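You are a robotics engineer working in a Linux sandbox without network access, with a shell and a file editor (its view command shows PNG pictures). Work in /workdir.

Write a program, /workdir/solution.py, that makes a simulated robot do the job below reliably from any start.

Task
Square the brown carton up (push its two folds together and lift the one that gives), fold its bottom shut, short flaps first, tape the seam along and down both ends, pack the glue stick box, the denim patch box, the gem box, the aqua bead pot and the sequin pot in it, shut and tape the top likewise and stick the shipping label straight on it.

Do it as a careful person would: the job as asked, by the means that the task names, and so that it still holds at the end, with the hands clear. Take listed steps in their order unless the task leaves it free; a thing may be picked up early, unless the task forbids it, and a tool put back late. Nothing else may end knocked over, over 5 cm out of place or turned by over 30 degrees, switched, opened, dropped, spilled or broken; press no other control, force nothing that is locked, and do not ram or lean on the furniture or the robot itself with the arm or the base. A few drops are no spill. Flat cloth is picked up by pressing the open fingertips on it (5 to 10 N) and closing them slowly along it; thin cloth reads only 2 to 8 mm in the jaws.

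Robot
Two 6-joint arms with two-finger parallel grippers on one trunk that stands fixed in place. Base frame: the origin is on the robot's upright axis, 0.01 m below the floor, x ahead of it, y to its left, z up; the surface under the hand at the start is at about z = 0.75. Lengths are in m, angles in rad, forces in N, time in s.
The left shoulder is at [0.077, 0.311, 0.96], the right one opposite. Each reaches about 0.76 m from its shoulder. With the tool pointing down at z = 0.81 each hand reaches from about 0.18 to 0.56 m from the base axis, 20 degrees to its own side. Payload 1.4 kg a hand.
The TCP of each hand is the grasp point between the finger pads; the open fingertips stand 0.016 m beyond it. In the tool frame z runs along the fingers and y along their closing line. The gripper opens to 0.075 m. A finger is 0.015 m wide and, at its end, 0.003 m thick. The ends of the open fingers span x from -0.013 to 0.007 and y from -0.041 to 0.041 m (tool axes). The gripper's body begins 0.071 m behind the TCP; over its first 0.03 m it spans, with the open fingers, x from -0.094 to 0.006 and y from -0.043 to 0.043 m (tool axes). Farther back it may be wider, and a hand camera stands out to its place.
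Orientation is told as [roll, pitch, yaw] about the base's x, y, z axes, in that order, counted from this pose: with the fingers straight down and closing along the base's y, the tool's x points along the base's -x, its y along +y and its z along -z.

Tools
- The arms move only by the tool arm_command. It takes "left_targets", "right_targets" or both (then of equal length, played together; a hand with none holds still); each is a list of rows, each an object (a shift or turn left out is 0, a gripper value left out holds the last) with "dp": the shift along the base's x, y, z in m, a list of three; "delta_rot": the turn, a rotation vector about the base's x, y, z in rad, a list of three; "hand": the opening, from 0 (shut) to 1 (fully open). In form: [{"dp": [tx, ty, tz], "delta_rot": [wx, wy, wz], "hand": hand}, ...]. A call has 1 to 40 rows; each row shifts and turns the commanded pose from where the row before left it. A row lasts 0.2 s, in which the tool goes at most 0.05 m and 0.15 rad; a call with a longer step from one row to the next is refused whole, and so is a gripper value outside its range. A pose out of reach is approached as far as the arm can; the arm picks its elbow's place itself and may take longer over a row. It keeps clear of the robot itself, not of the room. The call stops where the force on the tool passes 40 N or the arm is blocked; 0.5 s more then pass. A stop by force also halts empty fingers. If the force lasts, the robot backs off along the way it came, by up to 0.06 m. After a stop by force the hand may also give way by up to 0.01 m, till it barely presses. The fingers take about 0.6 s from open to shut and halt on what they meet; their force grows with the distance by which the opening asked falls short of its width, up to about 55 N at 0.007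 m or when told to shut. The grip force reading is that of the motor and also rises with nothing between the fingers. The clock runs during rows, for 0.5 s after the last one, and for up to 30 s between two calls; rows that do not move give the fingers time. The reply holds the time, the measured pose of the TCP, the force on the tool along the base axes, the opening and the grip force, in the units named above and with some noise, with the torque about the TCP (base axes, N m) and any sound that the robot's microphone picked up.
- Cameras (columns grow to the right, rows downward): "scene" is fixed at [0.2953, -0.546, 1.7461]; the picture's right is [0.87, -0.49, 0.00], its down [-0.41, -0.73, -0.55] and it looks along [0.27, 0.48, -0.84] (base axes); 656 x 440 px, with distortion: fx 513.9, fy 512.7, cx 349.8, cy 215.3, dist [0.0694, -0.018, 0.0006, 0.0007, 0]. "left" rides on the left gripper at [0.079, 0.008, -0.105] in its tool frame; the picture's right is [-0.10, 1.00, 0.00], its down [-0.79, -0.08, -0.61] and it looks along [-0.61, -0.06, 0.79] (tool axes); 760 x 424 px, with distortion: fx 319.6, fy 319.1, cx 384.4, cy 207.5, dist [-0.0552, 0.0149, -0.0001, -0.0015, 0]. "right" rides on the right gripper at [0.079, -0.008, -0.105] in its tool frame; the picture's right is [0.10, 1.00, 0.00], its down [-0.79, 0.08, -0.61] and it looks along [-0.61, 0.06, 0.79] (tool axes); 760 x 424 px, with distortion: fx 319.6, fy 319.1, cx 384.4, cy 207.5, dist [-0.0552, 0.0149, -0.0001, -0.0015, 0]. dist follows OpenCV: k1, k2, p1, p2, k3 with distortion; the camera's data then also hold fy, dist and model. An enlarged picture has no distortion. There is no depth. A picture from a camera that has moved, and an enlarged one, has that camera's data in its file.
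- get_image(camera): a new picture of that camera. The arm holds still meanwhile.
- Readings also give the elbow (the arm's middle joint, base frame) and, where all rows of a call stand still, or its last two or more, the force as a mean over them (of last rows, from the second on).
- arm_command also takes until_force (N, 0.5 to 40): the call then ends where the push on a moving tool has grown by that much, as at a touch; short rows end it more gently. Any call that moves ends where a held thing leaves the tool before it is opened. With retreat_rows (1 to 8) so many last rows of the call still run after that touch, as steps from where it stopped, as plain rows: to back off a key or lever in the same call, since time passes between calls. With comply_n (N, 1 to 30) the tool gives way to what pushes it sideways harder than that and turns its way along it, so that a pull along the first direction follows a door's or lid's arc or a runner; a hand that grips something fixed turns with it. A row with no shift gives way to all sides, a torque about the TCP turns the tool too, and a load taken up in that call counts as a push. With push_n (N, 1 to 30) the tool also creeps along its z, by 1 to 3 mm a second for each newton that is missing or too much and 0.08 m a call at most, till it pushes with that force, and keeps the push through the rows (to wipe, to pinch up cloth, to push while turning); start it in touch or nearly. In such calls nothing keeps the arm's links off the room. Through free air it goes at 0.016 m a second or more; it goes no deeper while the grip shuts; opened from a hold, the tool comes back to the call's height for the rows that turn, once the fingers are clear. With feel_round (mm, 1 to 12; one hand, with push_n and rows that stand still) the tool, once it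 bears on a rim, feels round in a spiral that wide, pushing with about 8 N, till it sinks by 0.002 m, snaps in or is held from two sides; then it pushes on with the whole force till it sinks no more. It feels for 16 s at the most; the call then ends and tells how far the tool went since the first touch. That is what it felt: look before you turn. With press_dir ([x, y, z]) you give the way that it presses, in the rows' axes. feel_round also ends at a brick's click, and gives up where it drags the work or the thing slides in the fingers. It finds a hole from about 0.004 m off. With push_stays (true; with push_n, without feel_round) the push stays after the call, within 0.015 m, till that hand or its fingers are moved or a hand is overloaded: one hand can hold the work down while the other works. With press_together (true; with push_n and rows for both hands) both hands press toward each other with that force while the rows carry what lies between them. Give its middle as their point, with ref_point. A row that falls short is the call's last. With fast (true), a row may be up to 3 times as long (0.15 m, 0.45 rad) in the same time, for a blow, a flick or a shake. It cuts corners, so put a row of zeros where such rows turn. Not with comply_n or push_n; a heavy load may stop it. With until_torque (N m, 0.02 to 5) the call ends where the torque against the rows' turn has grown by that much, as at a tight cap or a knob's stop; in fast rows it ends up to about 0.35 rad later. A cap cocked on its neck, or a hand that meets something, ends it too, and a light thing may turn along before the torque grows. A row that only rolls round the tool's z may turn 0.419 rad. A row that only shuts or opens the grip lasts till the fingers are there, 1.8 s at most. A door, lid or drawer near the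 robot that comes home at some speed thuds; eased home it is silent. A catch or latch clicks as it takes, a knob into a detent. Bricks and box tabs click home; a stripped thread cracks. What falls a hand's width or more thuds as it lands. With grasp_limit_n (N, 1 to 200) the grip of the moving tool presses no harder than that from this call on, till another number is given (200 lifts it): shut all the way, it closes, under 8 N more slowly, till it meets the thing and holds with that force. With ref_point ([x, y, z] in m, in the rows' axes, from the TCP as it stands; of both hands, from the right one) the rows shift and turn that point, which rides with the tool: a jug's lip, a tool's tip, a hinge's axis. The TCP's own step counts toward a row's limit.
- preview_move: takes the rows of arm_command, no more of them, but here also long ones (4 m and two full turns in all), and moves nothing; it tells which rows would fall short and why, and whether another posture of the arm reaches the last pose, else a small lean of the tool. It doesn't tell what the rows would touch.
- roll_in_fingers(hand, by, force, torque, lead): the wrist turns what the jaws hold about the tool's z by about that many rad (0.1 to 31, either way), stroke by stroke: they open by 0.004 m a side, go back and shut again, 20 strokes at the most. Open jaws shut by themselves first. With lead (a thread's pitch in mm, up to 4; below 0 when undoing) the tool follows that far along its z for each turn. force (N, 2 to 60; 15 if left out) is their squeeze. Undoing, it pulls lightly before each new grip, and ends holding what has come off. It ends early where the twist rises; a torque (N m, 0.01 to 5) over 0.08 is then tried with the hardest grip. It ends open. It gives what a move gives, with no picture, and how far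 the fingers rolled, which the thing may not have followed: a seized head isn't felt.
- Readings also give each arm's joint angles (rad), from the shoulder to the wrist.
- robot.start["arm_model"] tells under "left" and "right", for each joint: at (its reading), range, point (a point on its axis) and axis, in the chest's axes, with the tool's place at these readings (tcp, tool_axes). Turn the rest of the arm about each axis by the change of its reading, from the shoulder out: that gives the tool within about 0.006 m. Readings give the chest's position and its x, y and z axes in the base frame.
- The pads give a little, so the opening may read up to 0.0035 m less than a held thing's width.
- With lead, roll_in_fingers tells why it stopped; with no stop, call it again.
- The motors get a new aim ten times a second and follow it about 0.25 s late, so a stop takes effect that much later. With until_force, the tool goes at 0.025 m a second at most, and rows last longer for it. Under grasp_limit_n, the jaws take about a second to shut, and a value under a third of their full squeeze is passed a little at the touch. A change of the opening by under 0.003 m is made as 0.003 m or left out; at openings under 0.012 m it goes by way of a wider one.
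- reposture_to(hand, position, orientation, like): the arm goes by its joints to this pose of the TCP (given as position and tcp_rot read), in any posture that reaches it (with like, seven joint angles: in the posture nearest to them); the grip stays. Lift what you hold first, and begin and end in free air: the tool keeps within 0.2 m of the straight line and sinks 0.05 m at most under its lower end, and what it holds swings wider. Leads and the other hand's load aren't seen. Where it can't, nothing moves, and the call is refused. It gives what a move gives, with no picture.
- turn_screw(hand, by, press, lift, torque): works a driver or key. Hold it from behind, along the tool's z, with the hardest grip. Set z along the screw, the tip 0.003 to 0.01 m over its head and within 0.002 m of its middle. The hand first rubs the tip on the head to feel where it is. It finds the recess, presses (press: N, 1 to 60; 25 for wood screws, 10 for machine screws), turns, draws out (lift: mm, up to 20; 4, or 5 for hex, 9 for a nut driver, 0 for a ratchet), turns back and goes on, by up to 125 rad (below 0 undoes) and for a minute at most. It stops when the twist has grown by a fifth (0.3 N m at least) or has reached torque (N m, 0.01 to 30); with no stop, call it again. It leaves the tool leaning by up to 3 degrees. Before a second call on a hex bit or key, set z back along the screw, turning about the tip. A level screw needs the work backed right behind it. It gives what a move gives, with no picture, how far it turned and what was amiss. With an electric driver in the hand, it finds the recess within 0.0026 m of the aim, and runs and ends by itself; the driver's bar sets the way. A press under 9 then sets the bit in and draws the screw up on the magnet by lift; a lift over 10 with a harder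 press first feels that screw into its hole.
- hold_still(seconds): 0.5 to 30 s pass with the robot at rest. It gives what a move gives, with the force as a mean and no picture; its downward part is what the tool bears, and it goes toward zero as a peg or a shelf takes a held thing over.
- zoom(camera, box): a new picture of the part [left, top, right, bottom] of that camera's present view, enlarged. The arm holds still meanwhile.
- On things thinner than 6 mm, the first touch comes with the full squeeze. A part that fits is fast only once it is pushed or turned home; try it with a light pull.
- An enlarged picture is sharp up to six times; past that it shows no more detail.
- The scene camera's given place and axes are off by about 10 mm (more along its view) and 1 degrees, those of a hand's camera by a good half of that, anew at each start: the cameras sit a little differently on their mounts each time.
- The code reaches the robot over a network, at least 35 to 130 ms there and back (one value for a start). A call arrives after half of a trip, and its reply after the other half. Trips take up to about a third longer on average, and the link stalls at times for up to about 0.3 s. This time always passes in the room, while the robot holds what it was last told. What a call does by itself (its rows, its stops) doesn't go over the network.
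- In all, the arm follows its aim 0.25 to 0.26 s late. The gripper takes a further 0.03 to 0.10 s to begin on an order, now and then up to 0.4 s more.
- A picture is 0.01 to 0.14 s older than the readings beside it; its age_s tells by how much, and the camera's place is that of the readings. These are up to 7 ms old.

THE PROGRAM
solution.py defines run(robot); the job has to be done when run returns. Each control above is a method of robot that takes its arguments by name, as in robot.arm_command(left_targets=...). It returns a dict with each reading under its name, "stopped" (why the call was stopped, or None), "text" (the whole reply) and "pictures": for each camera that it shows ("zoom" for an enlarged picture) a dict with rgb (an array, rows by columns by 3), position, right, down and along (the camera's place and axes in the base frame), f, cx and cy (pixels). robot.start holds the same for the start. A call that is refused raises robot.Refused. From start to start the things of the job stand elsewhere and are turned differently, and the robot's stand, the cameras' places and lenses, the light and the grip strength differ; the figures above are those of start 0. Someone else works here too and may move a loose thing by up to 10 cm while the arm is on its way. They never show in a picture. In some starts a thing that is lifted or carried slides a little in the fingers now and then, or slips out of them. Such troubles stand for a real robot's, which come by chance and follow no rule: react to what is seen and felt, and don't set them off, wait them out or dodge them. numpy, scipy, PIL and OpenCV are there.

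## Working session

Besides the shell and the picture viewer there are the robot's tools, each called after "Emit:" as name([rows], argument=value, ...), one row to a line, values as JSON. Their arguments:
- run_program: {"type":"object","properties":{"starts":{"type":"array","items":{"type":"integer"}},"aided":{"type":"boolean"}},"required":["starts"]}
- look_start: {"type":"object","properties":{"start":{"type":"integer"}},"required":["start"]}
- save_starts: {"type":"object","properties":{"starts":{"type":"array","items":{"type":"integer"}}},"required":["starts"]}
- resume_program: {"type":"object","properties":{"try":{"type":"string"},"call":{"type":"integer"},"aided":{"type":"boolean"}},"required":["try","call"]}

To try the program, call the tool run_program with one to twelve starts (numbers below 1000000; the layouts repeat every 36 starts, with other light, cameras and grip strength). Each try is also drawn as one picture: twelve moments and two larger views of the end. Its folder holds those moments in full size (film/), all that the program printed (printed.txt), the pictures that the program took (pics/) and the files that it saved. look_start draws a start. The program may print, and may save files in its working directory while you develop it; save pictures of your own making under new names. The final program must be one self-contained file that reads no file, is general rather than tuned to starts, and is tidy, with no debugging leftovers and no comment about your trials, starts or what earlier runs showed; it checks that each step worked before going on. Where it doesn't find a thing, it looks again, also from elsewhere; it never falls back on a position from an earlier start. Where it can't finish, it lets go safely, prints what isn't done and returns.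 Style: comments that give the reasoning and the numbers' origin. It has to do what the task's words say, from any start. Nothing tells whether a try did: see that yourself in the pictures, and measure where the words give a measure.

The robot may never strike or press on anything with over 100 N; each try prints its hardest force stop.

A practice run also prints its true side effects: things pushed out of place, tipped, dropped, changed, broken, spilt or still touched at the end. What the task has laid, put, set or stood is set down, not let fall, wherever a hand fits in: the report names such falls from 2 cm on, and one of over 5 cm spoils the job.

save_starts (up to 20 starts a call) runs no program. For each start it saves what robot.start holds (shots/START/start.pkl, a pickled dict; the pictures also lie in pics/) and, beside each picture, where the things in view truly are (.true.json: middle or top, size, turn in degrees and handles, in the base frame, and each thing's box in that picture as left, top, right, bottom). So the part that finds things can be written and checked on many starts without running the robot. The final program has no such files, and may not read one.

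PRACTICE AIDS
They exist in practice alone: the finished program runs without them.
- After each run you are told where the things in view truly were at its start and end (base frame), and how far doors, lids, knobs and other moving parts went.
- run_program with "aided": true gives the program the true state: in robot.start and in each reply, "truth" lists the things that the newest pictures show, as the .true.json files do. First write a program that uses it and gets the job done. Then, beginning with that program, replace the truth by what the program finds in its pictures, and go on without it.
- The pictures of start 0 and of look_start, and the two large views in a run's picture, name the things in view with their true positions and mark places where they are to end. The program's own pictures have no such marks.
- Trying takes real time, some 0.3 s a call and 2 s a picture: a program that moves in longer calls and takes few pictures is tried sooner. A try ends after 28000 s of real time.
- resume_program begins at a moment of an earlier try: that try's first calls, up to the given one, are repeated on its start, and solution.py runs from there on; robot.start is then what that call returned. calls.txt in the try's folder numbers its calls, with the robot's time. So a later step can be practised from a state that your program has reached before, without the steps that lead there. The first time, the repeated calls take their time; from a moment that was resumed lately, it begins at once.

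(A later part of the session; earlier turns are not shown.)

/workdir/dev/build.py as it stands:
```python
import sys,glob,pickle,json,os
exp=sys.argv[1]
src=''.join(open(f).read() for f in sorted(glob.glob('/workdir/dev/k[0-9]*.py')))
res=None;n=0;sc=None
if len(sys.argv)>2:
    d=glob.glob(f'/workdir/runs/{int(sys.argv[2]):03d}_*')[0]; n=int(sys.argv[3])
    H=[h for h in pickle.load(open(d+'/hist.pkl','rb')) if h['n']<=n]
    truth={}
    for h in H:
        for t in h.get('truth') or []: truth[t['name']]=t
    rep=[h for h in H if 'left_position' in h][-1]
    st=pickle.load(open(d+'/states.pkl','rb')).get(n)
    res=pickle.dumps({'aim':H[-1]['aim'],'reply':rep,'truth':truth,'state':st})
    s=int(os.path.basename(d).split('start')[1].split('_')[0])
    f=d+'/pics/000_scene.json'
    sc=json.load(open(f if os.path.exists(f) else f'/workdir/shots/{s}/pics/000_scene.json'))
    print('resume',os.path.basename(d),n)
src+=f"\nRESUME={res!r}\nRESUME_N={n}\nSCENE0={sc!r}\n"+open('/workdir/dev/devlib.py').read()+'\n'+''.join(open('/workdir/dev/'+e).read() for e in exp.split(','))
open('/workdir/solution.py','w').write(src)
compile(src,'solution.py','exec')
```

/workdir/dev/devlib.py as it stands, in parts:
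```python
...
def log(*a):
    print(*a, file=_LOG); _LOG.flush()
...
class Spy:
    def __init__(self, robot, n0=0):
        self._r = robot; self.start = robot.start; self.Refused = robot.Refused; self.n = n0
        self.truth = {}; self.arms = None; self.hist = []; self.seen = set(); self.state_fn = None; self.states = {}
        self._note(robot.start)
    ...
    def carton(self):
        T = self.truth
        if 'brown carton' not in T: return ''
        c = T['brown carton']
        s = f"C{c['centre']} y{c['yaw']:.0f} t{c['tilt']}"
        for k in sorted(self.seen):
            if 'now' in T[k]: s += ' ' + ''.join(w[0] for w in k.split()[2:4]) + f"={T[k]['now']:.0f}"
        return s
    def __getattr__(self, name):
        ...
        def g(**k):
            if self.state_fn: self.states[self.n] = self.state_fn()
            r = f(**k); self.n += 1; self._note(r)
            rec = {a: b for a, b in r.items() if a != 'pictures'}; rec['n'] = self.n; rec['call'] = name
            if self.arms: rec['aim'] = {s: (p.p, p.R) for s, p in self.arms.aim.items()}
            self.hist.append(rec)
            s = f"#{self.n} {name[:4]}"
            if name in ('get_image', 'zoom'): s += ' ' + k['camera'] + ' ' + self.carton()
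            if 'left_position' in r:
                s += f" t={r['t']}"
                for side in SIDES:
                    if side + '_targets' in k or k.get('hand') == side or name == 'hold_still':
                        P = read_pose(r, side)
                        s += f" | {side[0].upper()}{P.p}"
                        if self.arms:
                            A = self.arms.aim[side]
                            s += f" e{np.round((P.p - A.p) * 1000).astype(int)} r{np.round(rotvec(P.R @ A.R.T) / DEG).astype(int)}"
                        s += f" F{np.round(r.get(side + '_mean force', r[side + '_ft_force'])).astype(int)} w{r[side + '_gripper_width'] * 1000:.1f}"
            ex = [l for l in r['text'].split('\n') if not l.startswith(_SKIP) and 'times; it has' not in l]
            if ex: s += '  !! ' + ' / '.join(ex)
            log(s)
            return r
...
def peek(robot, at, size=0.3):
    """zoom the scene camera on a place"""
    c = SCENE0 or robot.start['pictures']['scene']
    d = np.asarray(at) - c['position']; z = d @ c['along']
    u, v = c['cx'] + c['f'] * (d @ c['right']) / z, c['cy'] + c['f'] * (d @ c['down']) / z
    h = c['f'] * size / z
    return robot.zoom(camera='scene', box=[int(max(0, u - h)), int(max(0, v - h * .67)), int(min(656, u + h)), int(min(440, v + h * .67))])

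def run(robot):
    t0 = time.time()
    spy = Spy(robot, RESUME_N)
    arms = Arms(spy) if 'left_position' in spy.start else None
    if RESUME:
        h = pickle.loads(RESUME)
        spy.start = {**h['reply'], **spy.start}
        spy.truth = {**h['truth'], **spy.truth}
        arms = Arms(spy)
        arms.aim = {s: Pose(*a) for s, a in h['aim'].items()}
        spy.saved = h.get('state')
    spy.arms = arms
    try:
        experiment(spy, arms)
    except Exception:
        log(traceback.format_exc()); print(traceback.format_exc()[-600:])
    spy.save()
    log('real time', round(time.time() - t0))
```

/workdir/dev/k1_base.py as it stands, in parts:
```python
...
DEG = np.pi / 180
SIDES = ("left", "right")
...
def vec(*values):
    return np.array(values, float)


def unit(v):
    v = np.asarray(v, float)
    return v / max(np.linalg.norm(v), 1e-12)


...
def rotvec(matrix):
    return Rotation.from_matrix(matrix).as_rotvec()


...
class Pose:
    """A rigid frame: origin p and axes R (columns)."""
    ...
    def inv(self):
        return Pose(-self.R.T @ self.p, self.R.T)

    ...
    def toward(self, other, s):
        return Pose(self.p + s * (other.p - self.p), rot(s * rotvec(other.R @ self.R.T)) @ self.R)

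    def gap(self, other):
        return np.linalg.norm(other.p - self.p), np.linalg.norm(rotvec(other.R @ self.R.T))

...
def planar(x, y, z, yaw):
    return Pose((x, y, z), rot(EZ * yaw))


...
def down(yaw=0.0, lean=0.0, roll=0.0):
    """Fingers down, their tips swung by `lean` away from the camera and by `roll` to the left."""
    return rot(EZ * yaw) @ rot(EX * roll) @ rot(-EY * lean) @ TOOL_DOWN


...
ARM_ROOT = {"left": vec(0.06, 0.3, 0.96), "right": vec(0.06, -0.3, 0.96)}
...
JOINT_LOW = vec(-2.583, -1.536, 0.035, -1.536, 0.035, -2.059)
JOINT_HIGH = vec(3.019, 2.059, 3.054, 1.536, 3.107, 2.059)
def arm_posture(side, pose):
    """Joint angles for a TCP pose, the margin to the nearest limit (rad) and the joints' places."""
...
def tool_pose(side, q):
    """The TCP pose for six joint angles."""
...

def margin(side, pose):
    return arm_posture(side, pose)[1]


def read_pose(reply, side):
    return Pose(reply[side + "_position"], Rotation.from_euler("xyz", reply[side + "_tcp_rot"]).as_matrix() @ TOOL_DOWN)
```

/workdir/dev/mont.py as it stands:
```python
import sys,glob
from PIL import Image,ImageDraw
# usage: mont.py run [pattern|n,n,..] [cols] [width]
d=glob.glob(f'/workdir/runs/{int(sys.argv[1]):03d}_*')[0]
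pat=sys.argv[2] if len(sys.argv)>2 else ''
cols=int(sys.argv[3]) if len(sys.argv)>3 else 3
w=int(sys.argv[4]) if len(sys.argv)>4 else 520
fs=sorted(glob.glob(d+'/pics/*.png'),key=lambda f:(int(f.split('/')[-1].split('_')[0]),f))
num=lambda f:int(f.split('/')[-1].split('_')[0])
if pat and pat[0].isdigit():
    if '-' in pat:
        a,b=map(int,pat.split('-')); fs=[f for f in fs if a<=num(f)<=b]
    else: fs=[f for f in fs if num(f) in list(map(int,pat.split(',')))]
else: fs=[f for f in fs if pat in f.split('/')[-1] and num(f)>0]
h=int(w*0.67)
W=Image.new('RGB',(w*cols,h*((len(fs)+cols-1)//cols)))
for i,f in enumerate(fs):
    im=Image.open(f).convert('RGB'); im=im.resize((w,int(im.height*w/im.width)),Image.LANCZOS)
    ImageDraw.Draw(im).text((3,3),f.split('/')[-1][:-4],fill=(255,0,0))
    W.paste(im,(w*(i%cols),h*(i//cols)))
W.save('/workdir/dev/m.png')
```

View /workdir/dev/m.png

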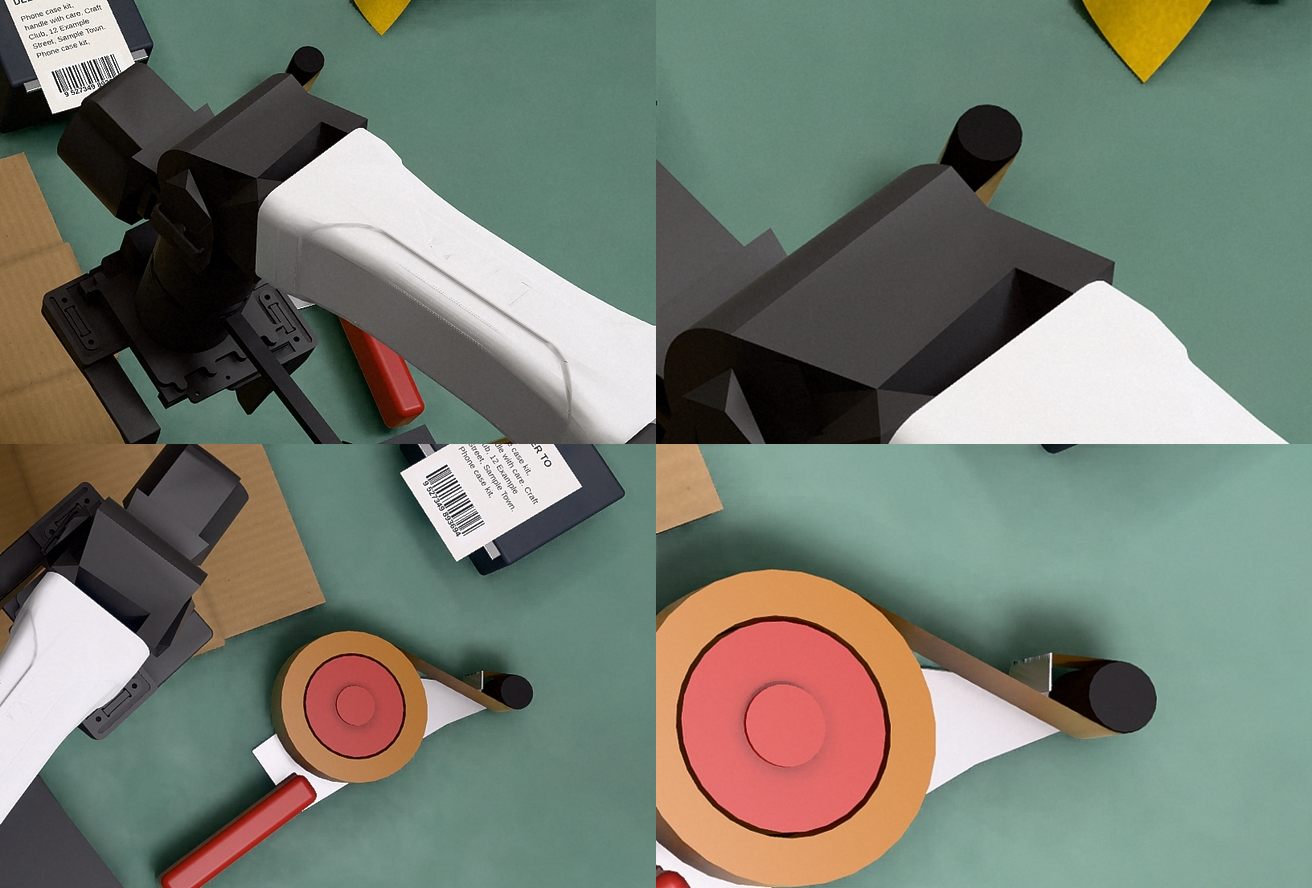

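```bash
cd /workdir; cat > dev/util.py <<'E'
import sys,glob,json,pickle,os
sys.path.insert(0,'/workdir/dev')
for _f in sorted(glob.glob('/workdir/dev/k[0-9]*.py')): exec(compile(open(_f).read(),_f,'exec'))
from PIL import Image
np.set_printoptions(precision=3,suppress=True,linewidth=200)
def loadpic(f):
    c=json.load(open(f[:-4]+'.json')); c={k:(np.array(v) if isinstance(v,list) else v) for k,v in c.items()}
    c['rgb']=np.array(Image.open(f).convert('RGB')); return c
def rundir(n,s=None):
    return sorted(glob.glob(f'/workdir/runs/{int(n):03d}_start'+('*' if s is None else str(s))))[0]
def hist(n,s=None): return pickle.load(open(rundir(n,s)+'/hist.pkl','rb'))
def save(im,f='/workdir/dev/m.png'): Image.fromarray(im).save(f)
E
cat > dev/t1.py <<'E'
from util import *
for s in (10,35):
  H=[h for h in hist(7,s) if 'left_position' in h]
  for side in SIDES:
    Q=np.array([arm_posture(side,read_pose(h,side))[0] for h in H]); C=np.array([arm_posture(side,Pose(*h['aim'][side]))[0] for h in H])
    d=C[1:]-Q[:-1]; e=(Q-C)[1:]; still=np.abs(C[1:]-C[:-1]).max(1)<1e-6
    print(s,side,'creep',np.abs((Q[1:]-Q[:-1])[still]).mean(0))
    for j in range(6):
        up=(d[:,j]>0.08); dn=d[:,j]<-0.08
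        print('  ',j,'up %.3f %.3f'%(e[up,j].mean(),e[up,j].std()),'dn %.3f %.3f'%(e[dn,j].mean(),e[dn,j].std()),'still',np.round(np.sort(e[still,j])*1000).astype(int))
d=rundir(7,35); fs=sorted(glob.glob(d+'/pics/*zoom.png'))
def ray(c,u,v,z):
    r=c['along']+c['right']*(u-c['cx'])/c['f']+c['down']*(v-c['cy'])/c['f']; return c['position']+r*(z-c['position'][2])/r[2]
a,b=map(loadpic,fs)
T=0.747
hub=ray(b,785-656,727-444,T+0.054)
h0=ray(a,166,886-444,T+0.043);h1=ray(a,311,783-444,T+0.043)
G=planar(*hub[:2],T,np.arctan2(*(h1-h0)[[1,0]])).inv()
print('handle dir',np.degrees(np.arctan2(*(h1-h0)[[1,0]])),hub)
for n,p in dict(h0=h0,h1=h1,rollrim=ray(b,936-656,727-444,T+0.054),hubrim=ray(b,887-656,727-444,T+0.054),roller=ray(b,1122-656,697-444,T+0.055),rollerrim=ray(b,1157-656,697-444,T+0.055),bladetip=ray(b,1052-656,653-444,T+0.055),bladeroot=ray(b,1051-656,692-444,T+0.055),p1=ray(a,252,750-444,T),p2=ray(a,303,811-444,T),p3=ray(b,930-656,793-444,T),p4=ray(b,1060-656,730-444,T),p5=ray(b,952-656,672-444,T),ha=ray(a,300,774-444,T+0.04),hb=ray(a,316,796-444,T+0.04)).items(): print(n,np.round(G@p,4))
print([t for t in hist(7,35)[1]['truth'] if 'gun' in t['name']])
T={}
for h in hist(7,35):
    for t in h['truth']: T[t['name']]=t
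for k in T:
    if 'carton' in k or 'board' in k or 'feeder' in k: print(T[k])
E
python3 dev/t1.py
```

```text
10 left creep [0.001 0.002 0.002 0.014 0.007 0.007]
   0 up -0.008 0.005 dn 0.005 0.003 still [-10 -10  -7  -4  -3  -3   0   1   3   3   4   5   6   7   8   8   9   9]
   1 up -0.022 0.008 dn 0.004 0.017 still [-42 -27 -27 -26 -25 -24 -23 -21 -21 -20 -15 -11  -6  -1   2  11  13  14]
   2 up -0.014 0.005 dn 0.031 0.010 still [-20 -12 -10  -9  -9   9  14  16  19  19  19  21  25  29  29  34  35  64]
   3 up -0.029 0.015 dn 0.035 0.017 still [-36 -27 -24 -24 -13 -13 -12  -9  -8  -5   0   8  11  12  14  18  19  27]
   4 up -0.030 0.013 dn 0.028 0.012 still [-17 -15 -15 -13 -12 -11 -10  -8   8  10  14  17  17  17  20  20  21  22]
   5 up -0.017 0.009 dn 0.024 0.008 still [-14 -12 -11  -9  -6  -5   2   8  10  10  11  12  13  13  13  16  17  18]
10 right creep [0.001 0.001 0.002 0.007 0.008 0.007]
   0 up -0.002 0.004 dn 0.009 0.002 still [-6 -6 -3 -3 -1 -1  0  1  1  3  5  5  9  9 10 10 12 18]
   1 up -0.018 0.008 dn 0.013 0.013 still [-25 -20 -17 -16 -15 -14 -13  -9  -6   3   6  12  17  19  22  23  25  29]
   2 up -0.013 0.012 dn 0.023 0.008 still [-20 -19 -18 -17 -16 -14 -10 -10  -9  -8  -6  12  14  15  16  25  26  27]
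   3 up -0.036 0.016 dn 0.023 0.024 still [-27 -23 -20 -18 -16 -14 -14 -13 -10  -9   5   7   8  14  14  15  19  20]
   4 up -0.026 0.011 dn 0.027 0.011 still [-19 -17 -16 -15 -15 -15 -15 -10  -8  -5  -3   5  13  14  16  16  20  24]
   5 up -0.025 0.012 dn 0.020 0.010 still [-20 -15 -14 -10  -9  -3   2   3   3   6   6   6   9  10  10  11  14  15]
35 left creep [0.001 0.002 0.004 0.017 0.009 0.009]
   0 up -0.013 0.007 dn 0.002 0.004 still [-17 -16 -13 -12  -8  -3  -3  -1   0   1   1   3   3   3   3   4   5   6]
   1 up -0.022 0.010 dn 0.007 0.019 still [-30 -25 -24 -24 -20 -20 -20 -20 -18 -16 -13 -10  -3   2  12  17  17  18]
   2 up -0.010 0.006 dn 0.028 0.014 still [-19 -12 -11  -6   0   0   6  12  13  15  18  19  22  22  23  26  30  32]
   3 up -0.032 0.016 dn 0.031 0.014 still [-28 -24 -17 -15 -12 -12 -12 -11 -10  -7   0   4  17  17  18  19  22  23]
   4 up -0.035 0.016 dn 0.025 0.010 still [-29 -29 -20 -20 -20 -16 -16 -14   8  10  12  12  15  15  16  17  18  19]
   5 up -0.024 0.011 dn 0.021 0.011 still [-22 -18 -15 -15 -14 -12   6   7   8  10  10  10  11  14  14  17  18  19]
35 right creep [0.001 0.002 0.003 0.01  0.011 0.009]
   0 up -0.006 0.006 dn 0.011 0.005 still [-18  -8  -7  -6  -6  -5  -3  -2  -2  -2   3   8   9  10  11  12  14  20]
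   1 up -0.020 0.010 dn 0.013 0.013 still [-22 -20 -20 -17 -16 -14 -13 -12  -5  -4  -2  10  11  12  20  25  25  30]
   2 up -0.009 0.012 dn 0.025 0.011 still [-29 -21 -18 -17 -17 -10  -7  -6  -5  -4  -2  10  13  15  23  23  25  30]
   3 up -0.038 0.014 dn 0.024 0.021 still [-24 -23 -21 -20 -18 -18 -18 -13 -12  -7   6   9   9  11  16  17  24  26]
   4 up -0.025 0.011 dn 0.026 0.012 still [-21 -19 -18 -15 -13 -12 -11  -9  -9  -5   1   3   9  13  14  15  18  19]
   5 up -0.029 0.013 dn 0.023 0.012 still [-22 -15 -14 -14 -10  -3   1   3   6   7   9   9  11  13  15  17  17  24]
handle dir -5.893466459606318 [ 0.364 -0.42   0.801]
h0 [-0.189 -0.027  0.043]
h1 [-0.058 -0.027  0.043]
rollrim [ 0.045 -0.029  0.054]
hubrim [ 0.03  -0.02   0.054]
roller [ 0.106 -0.057  0.055]
rollerrim [ 0.117 -0.064  0.055]
bladetip [ 0.095 -0.032  0.055]
bladeroot [ 0.086 -0.042  0.055]
p1 [-0.075  0.013 -0.   ]
p2 [-0.069 -0.044 -0.   ]
p3 [ 0.041 -0.052 -0.   ]
p4 [ 0.095 -0.06  -0.   ]
p5 [ 0.074 -0.022 -0.   ]
ha [-0.061 -0.018  0.04 ]
hb [-0.06  -0.037  0.04 ]
[]
{'name': 'brown carton', 'centre': [0.388, -0.038, 0.749], 'size': [0.24, 0.101, 0.004], 'yaw': -109.0, 'tilt': 0, 'foot_top_z': [0.747, 0.751]}
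{'name': 'brown carton inside', 'top': [0.346, -0.023, 0.836], 'size': [0.228, 0.158], 'yaw': -109.0}
{'name': 'brown carton right bottom flap', 'centre': [0.235, -0.201, 0.752], 'handles': [[0.211, -0.164, 0.751]], 'moves': 'turns', 'axis': [0.33, 0.94, -0.03], 'pivot': [0.276, -0.215, 0.752], 'now': -0.0, 'shut_open': [90.0, 0.0]}
{'name': 'brown carton back bottom flap', 'centre': [0.243, -0.167, 0.759], 'handles': [[0.197, -0.192, 0.759]], 'moves': 'turns', 'axis': [-0.33, -0.94, 0.0], 'pivot': [0.284, -0.181, 0.759], 'now': 0.0, 'shut_open': [90.0, 0.0]}
{'name': 'brown carton right wall', 'centre': [0.32, -0.231, 0.752], 'moves': 'turns', 'axis': [-0.94, 0.33, 0.0], 'pivot': [0.348, -0.151, 0.751], 'now': 2.0, 'shut_open': [90.0, 0.0]}
{'name': 'brown carton back wall', 'centre': [0.332, -0.198, 0.759], 'moves': 'turns', 'axis': [-0.94, 0.33, 0.0], 'pivot': [0.292, -0.311, 0.757], 'now': 178.0, 'shut_open': [90.0, 0.0]}
{'name': 'order board', 'centre': [0.373, 0.219, 0.751], 'size': [0.19, 0.3, 0.008], 'yaw': -91.0, 'tilt': 0, 'foot_top_z': [0.747, 0.755]}
{'name': 'brown carton left bottom flap', 'centre': [0.315, 0.025, 0.756], 'handles': [[0.273, 0.011, 0.757]], 'moves': 'turns', 'axis': [-0.33, -0.94, 0.03], 'pivot': [0.356, 0.011, 0.756], 'now': 0.0, 'shut_open': [90.0, 0.0]}
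{'name': 'brown carton right top flap', 'centre': [0.405, -0.261, 0.752], 'handles': [[0.438, -0.272, 0.752]], 'moves': 'turns', 'axis': [-0.33, -0.94, 0.03], 'pivot': [0.364, -0.246, 0.752], 'now': -0.0, 'shut_open': [90.0, 0.0]}
{'name': 'brown carton back top flap', 'centre': [0.42, -0.229, 0.759], 'handles': [[0.453, -0.241, 0.759]], 'moves': 'turns', 'axis': [0.33, 0.94, 0.0], 'pivot': [0.379, -0.215, 0.759], 'now': 0.0, 'shut_open': [90.0, 0.0]}
{'name': 'label feeder', 'centre': [0.592, -0.366, 0.785], 'size': [0.12, 0.118, 0.075], 'yaw': -99.0, 'tilt': 0, 'foot_top_z': [0.747, 0.822]}
{'name': 'carton leaflet', 'centre': [0.817, -0.075, 0.88], 'size': [0.42, 0.193, 0.265], 'yaw': -97.0, 'tilt': 0, 'foot_top_z': [0.747, 1.012]}
{'name': 'brown carton front top flap', 'centre': [0.477, -0.069, 0.749], 'handles': [[0.509, -0.08, 0.749]], 'moves': 'turns', 'axis': [-0.33, -0.94, 0.0], 'pivot': [0.436, -0.054, 0.749], 'now': 0.0, 'shut_open': [90.0, 0.0]}
{'name': 'brown carton left top flap', 'centre': [0.485, -0.034, 0.756], 'handles': [[0.517, -0.046, 0.756]], 'moves': 'turns', 'axis': [0.33, 0.94, -0.03], 'pivot': [0.444, -0.02, 0.756], 'now': 0.0, 'shut_open': [90.0, 0.0]}
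{'name': 'brown carton left wall', 'centre': [0.4, -0.004, 0.756], 'moves': 'turns', 'axis': [-0.94, 0.33, 0.0], 'pivot': [0.372, -0.085, 0.757], 'now': 2.0, 'shut_open': [90.0, 0.0]}
{'name': 'brown carton front bottom flap', 'centre': [0.3, -0.006, 0.749], 'handles': [[0.28, 0.042, 0.749]], 'moves': 'turns', 'axis': [0.33, 0.94, 0.0], 'pivot': [0.34, -0.021, 0.749], 'now': 0.0, 'shut_open': [90.0, 0.0]}
```

```bash
cd /workdir; cat > dev/t1.py <<'E'
from util import *
D=[]
for s in (10,35):
  H=[h for h in hist(7,s) if 'left_position' in h]
  for side in SIDES:
    for a,b in zip(H[:-1],H[1:]):
        q0=arm_posture(side,read_pose(a,side))[0]; P=read_pose(b,side); q,_,J=arm_posture(side,P); c=arm_posture(side,Pose(*b['aim'][side]))[0]
        out=unit((J[3]-ARM_ROOT[side])*[1,1,0]); hand=J[3]+0.06*P.R[:,2]
        r=lambda a,b:(a-b)@out
        g1=1.5*r(J[1],J[0])*0.6+1.0*r((J[1]+J[2])/2,J[0])+1.3*r(hand,J[0])
        g2=1.0*r(J[2],J[1])/2+1.3*r(hand,J[1]); g3=0.9*r(hand,J[2]); g4=np.cos(q[4])*0.05
        D.append((c-q0,q-c,np.array([0,g1,g2,g3,g4,0])*9.8))
d,e,g=map(np.array,zip(*D))
for j in range(1,5):
    m=np.abs(d[:,j])>0.07; s=np.sign(d[m,j]); X=np.c_[np.ones(m.sum()),g[m,j],s,s*np.abs(g[m,j])]
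    w=np.linalg.lstsq(X,e[m,j],rcond=None)[0]; print(j,np.round(w,4),(X@w-e[m,j]).std(),g[:,j].min(),g[:,j].max())
    r=X@w-e[m,j]; print('   resid vs d',np.corrcoef(r,d[m,j]-s*np.abs(d[m,j]).mean())[0,1])
E
python3 dev/t1.py
```

```text
1 [ 0.004 -0.001 -0.007 -0.001] 0.012087174637186527 0.24919655631412133 11.979680241993973
   resid vs d 0.09739701524645757
2 [ 0.033 -0.005 -0.027  0.002] 0.010491798721129906 4.198221415137294 5.948474367645051
   resid vs d 0.16601298245795038
3 [-0.019  0.02  -0.012 -0.024] 0.01740772809713641 -0.17076940973669252 1.0983276106307867
   resid vs d 0.3866948413664888
4 [-0.002  0.029 -0.023 -0.01 ] 0.011774036538042784 -0.4404913810961699 0.3578265907694283
   resid vs d 0.32295878403055306
```

```bash
cd /workdir; python3 - <<'E'
s=open('dev/k1_base.py').read()
s=s.replace('''def margin(side, pose):''','''def jacobian(side, q):
    """TCP shift (rows 0-2) and turn (rows 3-5) per radian of each joint."""
    here = tool_pose(side, q)
    nudged = [tool_pose(side, q + 1e-5 * e) for e in np.eye(6)]
    return np.array([np.r_[n.p - here.p, rotvec(n.R @ here.R.T)] for n in nudged]).T / 1e-5


def margin(side, pose):''')
open('dev/k1_base.py','w').write(s)
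E
cat > dev/t1.py <<'E'
from util import *
for s in (10,35):
  H=[h for h in hist(7,s) if 'left_position' in h]
  for side in SIDES:
    T=[];E=[]
    for b in H:
        P=read_pose(b,side); q=arm_posture(side,P)[0]; c=arm_posture(side,Pose(*b['aim'][side]))[0]
        T.append(jacobian(side,q).T@np.r_[b.get(side+'_mean force',b[side+'_ft_force']),b[side+'_moment']]); E.append(q-c)
    T=np.array(T);E=np.array(E)
    W=[np.polyfit(E[:,j],T[:,j],1) for j in range(6)]
    print(s,side,np.array(W).T.round(2).tolist(),[round(float((np.polyval(W[j],E[:,j])-T[:,j]).std()),2) for j in range(6)])
E
python3 dev/t1.py
```

```text
10 left [[49.75, -36.09, 103.18, -28.16, -0.65, 5.61], [0.08, 0.17, -0.2, 0.78, 0.0, -0.0]] [0.71, 0.94, 1.04, 1.51, 0.31, 0.16]
10 right [[33.44, -35.95, 110.99, -25.45, -1.63, 4.68], [-0.14, 0.25, 0.09, 0.27, 0.02, -0.01]] [0.62, 0.84, 1.11, 1.51, 0.25, 0.18]
35 left [[46.49, -26.52, 103.82, -25.39, -2.08, 6.26], [0.29, 0.24, -0.21, 0.72, -0.02, 0.01]] [0.72, 0.93, 1.37, 1.52, 0.29, 0.16]
35 right [[29.56, -30.7, 109.49, -27.19, -3.28, 4.49], [-0.07, 0.24, -0.02, 0.23, 0.01, -0.01]] [0.74, 0.81, 1.13, 1.47, 0.29, 0.19]
```

```bash
cd /workdir; cat > dev/k2_arms.py <<'E'


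# ----------------------------------------------------------------------------
# Moving the arms
# ----------------------------------------------------------------------------
ROW_TIME, MAX_ROWS, FULL_OPENING = 0.2, 40, 0.075
ROW_SHIFT, ROW_TURN = 0.049, 0.147
# Friction leaves each joint this far (rad) behind its command, as aim and reading show in free air.
JOINT_LAG = vec(0.008, 0.016, 0.019, 0.022, 0.019, 0.016)
JOINT_BIAS = vec(0.0, 0.004, -0.006, 0.0, 0.0, 0.0)
JOINT_STIFFNESS = vec(80, 80, 80, 10, 10, 10)  # N m per rad


class Failed(Exception):
    """A step did not work and could not be put right."""


class Arms:
    """Absolute moves for both hands on top of the robot's relative rows.

    `aim` is where a hand is wanted. What is `sent` leads it, joint by joint, by the lag that
    friction causes in the direction that the joint is going, and by a trim from the readings.
    """

    def __init__(self, robot):
        self.robot = robot
        self.reply = robot.start
        self.aim, self.sent, self.going, self.trim = {}, {}, {}, {}
        for side in SIDES:
            self.resync(side)

    def resync(self, side):
        self.aim[side] = self.sent[side] = self.pose(side)
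        self.going[side], self.trim[side] = np.zeros(6), np.zeros(6)

    def pose(self, side):
        return read_pose(self.reply, side)

    def force(self, side):
        return np.array(self.reply.get(side + "_mean force", self.reply[side + "_ft_force"]))

    def opening(self, side):
        return self.reply[side + "_gripper_width"]

    def _lead(self, side, goal):
        q, room, _ = arm_posture(side, goal)
        before, room_before, _ = arm_posture(side, self.aim[side])
        if room < min(-0.02, room_before - 0.01):
            raise Failed(f"the {side} hand can't reach {np.round(goal.p, 3)}, joints {np.round(q, 2)}")
        self.going[side] = np.clip(self.going[side] + (q - before) / 0.008, -1, 1)
        self.trim[side] = self.trim[side] * np.exp(-np.abs(q - before) / 0.4)
        self.aim[side] = goal
        q = q + JOINT_BIAS + JOINT_LAG * self.going[side] + self.trim[side]
        return tool_pose(side, np.clip(q, JOINT_LOW + 0.005, JOINT_HIGH - 0.005))

    def play(self, paths, widths=None, **options):
        """Run lists of poses, one per row. Returns why the robot stopped, or None."""
        widths = widths or {}
        steps, last = [], dict(self.sent)
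        for i in range(max(map(len, paths.values()))):
            goal = {side: self._lead(side, path[min(i, len(path) - 1)]) for side, path in paths.items()}
            n = int(max(np.max(np.divide(last[side].gap(goal[side]), (ROW_SHIFT, ROW_TURN))) for side in paths)) + 1
            steps += [{side: last[side].toward(goal[side], (k + 1) / n) for side in paths} for k in range(n)]
            last = goal
        for first in range(0, len(steps), MAX_ROWS):
            targets = {side + "_targets": [] for side in paths}
            for step in steps[first:first + MAX_ROWS]:
                for side, goal in step.items():
                    here = self.sent[side]
                    row = {"dp": (goal.p - here.p).tolist(), "delta_rot": rotvec(goal.R @ here.R.T).tolist()}
                    if side in widths:
                        row["hand"] = float(np.clip(widths[side] / FULL_OPENING, 0, 1))
                    targets[side + "_targets"].append(row)
                    self.sent[side] = goal
            self.reply = self.robot.arm_command(**targets, **options)
            stopped = self.reply["stopped"] or ("out of reach" in self.reply["text"] and "out of reach")
            if stopped:
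                for side in paths:
                    self.resync(side)
                return stopped
        return None

    def move(self, goals, widths=None, speed=0.18, **options):
        """Straight moves through one or more waypoints per hand, played together, easing out."""
        goals = {side: g if isinstance(g, list) else [g] for side, g in goals.items()}
        count = max(map(len, goals.values()))
        points = {side: [self.aim[side]] + g + g[-1:] * (count - len(g)) for side, g in goals.items()}
        step = (speed * ROW_TIME, min(0.13, 5 * speed * ROW_TIME))
        lengths = [max(np.max(np.divide(p[i].gap(p[i + 1]), step)) for p in points.values()) + 1e-6
                   for i in range(count)]
        marks = np.r_[0, np.cumsum(lengths)]
        tail = min(0.7, 0.5 * marks[-1])
        times = np.r_[np.linspace(0, marks[-1] - tail, int(marks[-1] - tail) + 2)[1:], marks[-1] - 0.3 * tail, marks[-1]]
        places = np.minimum(np.interp(times, marks, np.arange(count + 1)), count - 1e-9)
        paths = {side: [p[int(s)].toward(p[int(s) + 1], s % 1) for s in places] for side, p in points.items()}
        return self.play(paths, widths, **options)

    def grip(self, widths, rows=5, **options):
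        return self.play({side: [self.aim[side]] * rows for side in widths}, widths, **options)

    def settle(self, *sides, tolerance=0.0025, tries=4):
        """Trim the commands until the readings are at the aims. For hands in free air."""
        for _ in range(tries):
            off = [side for side in sides if self.pose(side).gap(self.aim[side])[0] > tolerance]
            if not off:
                return
            for side in off:
                error = arm_posture(side, self.aim[side])[0] - arm_posture(side, self.pose(side))[0]
                self.going[side] = np.clip(self.going[side] + error / 0.012 * (1, 1, 1, 0.3, 0.3, 0.3), -1, 1)
                self.trim[side] = self.trim[side] + 0.8 * error
            self.play({side: [self.aim[side]] * 2 for side in off})
E
python3 - <<'E'
s=open('dev/devlib.py').read()
s=s.replace("if self.arms: rec['aim'] = {s: (p.p, p.R) for s, p in self.arms.aim.items()}","if self.arms:\n                rec['aim'] = {s: (p.p, p.R) for s, p in self.arms.aim.items()}; rec['sent'] = {s: (p.p, p.R) for s, p in self.arms.sent.items()}\n                rec['going'] = dict(self.arms.going); rec['trim'] = dict(self.arms.trim)")
s=s.replace("        spy.saved =","        arms.sent = {s: Pose(*a) for s, a in h['sent'].items()}; arms.going = h['going']; arms.trim = h['trim']\n        spy.saved =")
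s=s.replace("""            ex = [l""","""                c = self.carton()
                if c != getattr(self, '_c', None): s += ' ' + c
                self._c = c
            ex = [l""").replace("self.truth = {};","self._c = None; self.truth = {};")
open('dev/devlib.py','w').write(s)
s=open('dev/build.py').read()
s=s.replace("{'aim':H[-1]['aim'],","{**{k:H[-1][k] for k in ('aim','sent','going','trim')},")
s=s.replace("d=glob.glob(f'/workdir/runs/{int(sys.argv[2]):03d}_*')[0]","d=glob.glob(f'/workdir/runs/{sys.argv[2]}*')[0]")
open('dev/build.py','w').write(s)
s=open('dev/mont.py').read()
s=s.replace("d=glob.glob(f'/workdir/runs/{int(sys.argv[1]):03d}_*')[0]","d=sorted(glob.glob(f'/workdir/runs/{sys.argv[1]}*'))[-1]")
open('dev/mont.py','w').write(s)
E
cat > dev/e1.py <<'E'
def experiment(robot, A):
    L,R=SIDES
    T=robot.truth
    c=T['brown carton']; table=c['foot_top_z'][0]
    # gripper views
    A.move({R:Pose((0.42,-0.12,0.86),down(0.0,0.0)),L:Pose((0.42,0.14,0.86),down(-1.57,0.75))}); A.settle(L,R)
    robot.get_image(camera=L)
    A.move({R:Pose((0.42,-0.12,0.86),down(1.57,0.0))}); A.settle(R)
    robot.get_image(camera=L)
    A.grip({R:0})
    robot.get_image(camera=L)
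    A.move({R:Pose((0.42,-0.2,0.86),down(0.0,0.0)),L:Pose((0.42,0.2,0.86),down())},{L:0})
    # frame: x toward top flaps, y to left; origin at left fold
    C=planar(*c['centre'][:2],table,(c['yaw']+90)*DEG)@Pose((0,0.12,0))
    def tip(p,Rm): return C@Pose(p,Rm)@Pose((0.003,0,-0.016))
    RL=down(0,0.3,-0.6); RR=down(0,0.3,0.3)
    A.move({L:tip((0,0.02,0.03),RL),R:tip((0,-0.43,0.03),RR)}); A.settle(L,R)
    A.move({L:tip((0,0.02,-0.006),RL),R:tip((0,-0.43,-0.006),RR)},speed=0.05)
    peek(robot,C@(0,-0.2,0.05),0.35)
    A.move({L:tip((0,-0.01,-0.006),RL),R:tip((0,-0.39,0.0),RR)},speed=0.05)
    for a in (10,25,45,70,90,110,125):
        t=a*DEG; r=0.15
        A.move({R:tip((0,-0.24-r*np.cos(t),r*np.sin(t)),down(0,0.3,0.3+0.3*t)),L:tip((0,-0.01,-0.006),RL)},speed=0.08)
        if a in(25,90,125): peek(robot,C@(0,-0.2,0.05),0.35)
    A.move({R:tip((0,-0.36,0.2),down(0,0.3,0.6)),L:tip((0,0.06,0.03),RL)},speed=0.08)
    peek(robot,C@(0,-0.2,0.05),0.35)
    robot.hold_still(seconds=5);robot.hold_still(seconds=10)
E
cat > dev/L <<'E'
#!/bin/bash
# show log of newest run + montage
cd /workdir; d=$(ls -d runs/* | tail -1); echo $d; cut -c1-${W:-330} $d/log.txt | grep -v -E '^#[0-9]+ (zoom|get_)' | tail -${N:-60}; python3 dev/mont.py $(basename $d) "${1:-}" ${2:-3} ${3:-520}
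E
chmod +x dev/L; python3 dev/build.py e1.py
```

```text
(no output)
```

Emit:
run_program(starts=[28], aided=true)

```text
start 28: the program ran to its end; ended at 57 s after 32 calls; force stops 0; side effects: none; picture: runs/008_start28/film.png
truly, at the start (base frame, m): brown carton middle [0.493, 0.022, 0.75], turned -91.0 degrees; glue stick box middle [0.617, 0.331, 0.768], turned -80.0 degrees; brown carton inside top [0.449, 0.023, 0.836], turned -91.0 degrees; denim patch box middle [0.538, 0.317, 0.767], turned -80.0 degrees; gem box middle [0.458, 0.303, 0.769], turned -80.0 degrees; aqua bead pot middle [0.373, 0.334, 0.775], turned -80.0 degrees; sequin pot middle [0.389, 0.245, 0.775], turned -80.0 degrees; shipping label middle [0.673, -0.267, 0.823], turned -87.0 degrees; brown carton back bottom flap middle [0.396, -0.145, 0.76], turned to 0.0 degrees (shut 90.0, open 0.0); brown carton front bottom flap middle [0.4, 0.024, 0.75], turned to 0.0 degrees (shut 90.0, open 0.0); brown carton right bottom flap middle [0.399, -0.181, 0.753], turned to -0.0 degrees (shut 90.0, open 0.0); brown carton left bottom flap middle [0.404, 0.059, 0.757], turned to 0.0 degrees (shut 90.0, open 0.0); brown carton back wall middle [0.49, -0.147, 0.76], turned to 178.0 degrees (shut 90.0, open 0.0); brown carton right wall middle [0.489, -0.183, 0.753], turned to 2.0 degrees (shut 90.0, open 0.0); brown carton left wall middle [0.494, 0.057, 0.757], turned to 2.0 degrees (shut 90.0, open 0.0); brown carton back top flap middle [0.583, -0.15, 0.76], turned to 0.0 degrees (shut 90.0, open 0.0)
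truly, at the end (base frame, m): glue stick box middle [0.617, 0.332, 0.768], turned -80.0 degrees; brown carton inside top [0.493, 0.08, 0.836], turned -89.0 degrees; denim patch box middle [0.538, 0.318, 0.767], turned -80.0 degrees; shipping label middle [0.673, -0.267, 0.823], turned -87.0 degrees; brown carton left bottom flap middle [0.447, 0.115, 0.757], turned to -0.1 degrees (shut 90.0, open 0.0); order board middle [0.499, 0.311, 0.752], turned -80.0 degrees; brown carton left wall middle [0.537, 0.116, 0.757], turned to 2.0 degrees (shut 90.0, open 0.0); brown carton front bottom flap middle [0.444, 0.08, 0.75], turned to 0.5 degrees (shut 90.0, open 0.0); brown carton left top flap middle [0.627, 0.118, 0.757], turned to -1.0 degrees (shut 90.0, open 0.0); brown carton front top flap middle [0.632, 0.083, 0.75], turned to 1.0 degrees (shut 90.0, open 0.0); brown carton right bottom flap middle [0.451, -0.125, 0.753], turned to 0.6 degrees (shut 90.0, open 0.0); red tape gun middle [0.451, -0.381, 0.777], turned 3.0 degrees; brown carton right wall middle [0.541, -0.124, 0.753], turned to 2.0 degrees (shut 90.0, open 0.0); brown carton back bottom flap middle [0.447, -0.09, 0.76], turned to -0.3 degrees (shut 90.0, open 0.0); brown carton back wall middle [0.541, -0.089, 0.76], turned to 178.0 degrees (shut 90.0, open 0.0); brown carton right top flap middle [0.631, -0.122, 0.753], turned to 0.4 degrees (shut 90.0, open 0.0)
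truly, parts that move: brown carton back bottom flap turns from 90 (shut) to 0 (open) degrees: 0 at the start, -0.3 to 0 on the way, -0.3 at the end; brown carton front bottom flap turns from 90 (shut) to 0 (open) degrees: 0 at the start, 0 to 0.5 on the way, 0.5 at the end; brown carton right bottom flap turns from 90 (shut) to 0 (open) degrees: -0 at the start, -0 to 0.6 on the way, 0.6 at the end; brown carton left bottom flap turns from 90 (shut) to 0 (open) degrees: 0 at the start, -0.1 to 0 on the way, -0.1 at the end; brown carton back wall turns from 90 (shut) to 0 (open) degrees: 178 at the start, 178 to 178 on the way, 178 at the end; brown carton right wall turns from 90 (shut) to 0 (open) degrees: 2 at the start, 2 to 2 on the way, 2 at the end; brown carton left wall turns from 90 (shut) to 0 (open) degrees: 2 at the start, 2 to 2.1 on the way, 2 at the end; brown carton back top flap turns from 90 (shut) to 0 (open) degrees: 0 at the start, 0 to 0 on the way, 0 at the end
```

```bash
cd /workdir; dev/L '' 3 600
```

```text
runs/008_start28
#1 arm_ t=3.8 | L[0.423 0.14  0.861] e[4 0 1] r[ 0 -1  0] F[-8  2  0] w74.9 | R[ 0.424 -0.12   0.862] e[4 0 2] r[ 0 -1  0] F[-11  -4  -1] w74.9 C[0.493, 0.022, 0.75] y-91 t0 bb=0 bt=0 bw=178 fb=0 lb=0 lw=2 rb=-0 rw=2
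#2 arm_ t=4.8 | L[0.424 0.139 0.861] e[ 4 -1  1] r[ 0 -1  0] F[-2  1  1] w74.9 | R[ 0.425 -0.119  0.861] e[5 1 1] r[ 0 -1  0] F[-6 -2  2] w74.9
#3 arm_ t=5.7 | L[0.423 0.138 0.861] e[ 3 -2  1] r[-1 -1  0] F[-1  0  1] w74.9 | R[ 0.424 -0.12   0.861] e[4 0 1] r[ 0 -1  0] F[-4 -1  2] w74.9
#4 arm_ t=6.7 | L[0.42  0.139 0.859] e[ 0 -1 -1] r[0 0 0] F[3 0 2] w74.9 | R[ 0.418 -0.122  0.86 ] e[-2 -2 -1] r[0 0 0] F[0 0 2] w74.9
#5 arm_ t=7.7 | R[ 0.419 -0.122  0.859] e[-1 -2 -1] r[0 0 0] F[-2 -1  3] w74.9
#7 arm_ t=11.1 | R[ 0.415 -0.122  0.85 ] e[ -5  -2 -10] r[-1  2  0] F[ 9  5 -1] w74.9 C[0.493, 0.022, 0.75] y-91 t0 bb=0 bt=0 bw=178 fb=0 lb=0 lw=2 rb=-0 rt=-0 rw=2
#8 arm_ t=12.1 | R[ 0.419 -0.12   0.86 ] e[-1  0  0] r[0 0 1] F[ 7  4 -1] w74.9
#10 arm_ t=14.1 | R[ 0.419 -0.12   0.86 ] e[-1  0  0] r[0 0 1] F[ 6  3 -1] w0.0
#12 arm_ t=18.0 | L[0.419 0.202 0.862] e[-1  2  2] r[0 0 0] F[-9  1  0] w0.0 | R[ 0.421 -0.201  0.858] e[ 1 -1 -2] r[0 0 0] F[10  4 -1] w0.0 C[0.493, 0.022, 0.75] y-91 t0 bb=0 bt=0 bw=178 lb=0 lw=2 rb=-0 rt=-0 rw=2
#13 arm_ t=20.1 | L[0.487 0.173 0.791] e[-1  3  1] r[1 0 0] F[-1  0  4] w0.0 | R[ 0.48  -0.29   0.796] e[0 2 4] r[0 0 0] F[-2  1  3] w0.0 C[0.493, 0.022, 0.75] y-91 t0 bw=178 lb=0 lt=0 lw=2 rb=-0 rt=-0 rw=2
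#14 arm_ t=21.1 | L[0.49  0.171 0.791] e[2 1 1] r[0 0 0] F[-1  0  5] w0.0 | R[ 0.482 -0.29   0.795] e[2 2 4] r[ 0 -1  0] F[-1  1  4] w0.0
#15 arm_ t=22.1 | L[0.487 0.171 0.789] e[-1  0 -1] r[0 0 0] F[1 0 4] w0.0 | R[ 0.481 -0.291  0.793] e[2 1 1] r[ 0 -1  0] F[-2  0  3] w0.0
#16 arm_ t=23.7 | L[0.486 0.169 0.762] e[-2 -1  8] r[-1  1  0] F[-3  2  7] w0.0 | R[ 0.485 -0.289  0.767] e[ 5  3 11] r[ 1 -1  1] F[1 1 8] w0.0
#18 arm_ t=25.5 | L[0.487 0.165 0.762] e[-1 24  8] r[0 2 3] F[-8 14 14] w0.0 | R[ 0.487 -0.266  0.765] e[  6 -14   3] r[-3 -1 -1] F[ 6 -5  2] w0.0
#19 arm_ t=26.8 | L[0.487 0.165 0.762] e[-1 24  8] r[0 2 3] F[-8 14 13] w0.0 | R[ 0.477 -0.26   0.778] e[-3 -9 -9] r[-2  2 -1] F[ 1 -1 -6] w0.0
#20 arm_ t=28.1 | L[0.487 0.165 0.762] e[-1 24  8] r[0 2 3] F[-8 14 13] w0.0 | R[ 0.481 -0.256  0.814] e[  0 -16 -10] r[-3  1 -2] F[-1 -2 -5] w0.0
#22 arm_ t=30.0 | L[0.487 0.165 0.762] e[-1 25  8] r[0 2 3] F[-8 13 15] w0.0 | R[ 0.49  -0.247  0.854] e[  9 -36 -12] r[-7  0 -3] F[ 0 -8 -4] w0.0
#23 arm_ t=31.8 | L[0.487 0.165 0.762] e[-1 25  8] r[0 2 3] F[-8 13 14] w0.0 | R[ 0.523 -0.229  0.899] e[ 41 -71  -1] r[-12  -8  -8] F[  2 -16   1] w0.0 C[0.493, 0.022, 0.75] y-91 t0 bw=178 fb=0 lb=0 lt=0 lw=2 rb=-0 rt=-0 rw=2
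#24 arm_ t=33.4 | L[0.508 0.178 0.761] e[21 38  7] r[ 4 -2  6] F[-6 13 13] w0.0 | R[ 0.556 -0.201  0.923] e[ 73 -93  15] r[-12 -14 -14] F[  9 -20   7] w0.0 C[0.493, 0.022, 0.75] y-91 t0 bw=178 ft=0 lb=0 lt=0 lw=2 rb=-0 rt=-0 rw=2
#26 arm_ t=35.0 | L[0.523 0.204 0.76 ] e[36 63  6] r[ 9 -5  9] F[-6 16 13] w0.0 | R[ 0.586 -0.157  0.943] e[ 102 -100   45] r[-10 -20 -19] F[  3 -22  12] w0.0
#27 arm_ t=36.4 | L[0.523 0.205 0.76 ] e[36 65  6] r[10 -5  9] F[-5 17 14] w0.0 | R[ 0.617 -0.13   0.966] e[ 133 -107   87] r[ -5 -26 -24] F[  4 -24  14] w0.0
#29 arm_ t=40.1 | L[0.485 0.209 0.781] e[-3 -1 -8] r[0 1 0] F[ 0 -2 -4] w0.0 | R[ 0.482 -0.227  0.954] e[ 1 -1 -6] r[0 1 0] F[-2  1 -5] w0.0 C[0.493, 0.022, 0.75] y-91 t0 fb=0 ft=1 lb=-0 lt=-1 lw=2 rb=1 rw=2
#31 hold t=45.9 | L[0.485 0.209 0.781] e[-4 -1 -8] r[ 0  1 -1] F[ 0 -1 -5] w0.0 | R[ 0.481 -0.228  0.953] e[ 0 -2 -7] r[0 1 0] F[-2  1 -4] w0.0
#32 hold t=56.5 | L[0.485 0.209 0.781] e[-4 -1 -8] r[ 0  1 -1] F[ 0 -1 -5] w0.0 | R[ 0.481 -0.228  0.953] e[ 0 -2 -7] r[0 1 0] F[-2  1 -5] w0.0
real time 48
```

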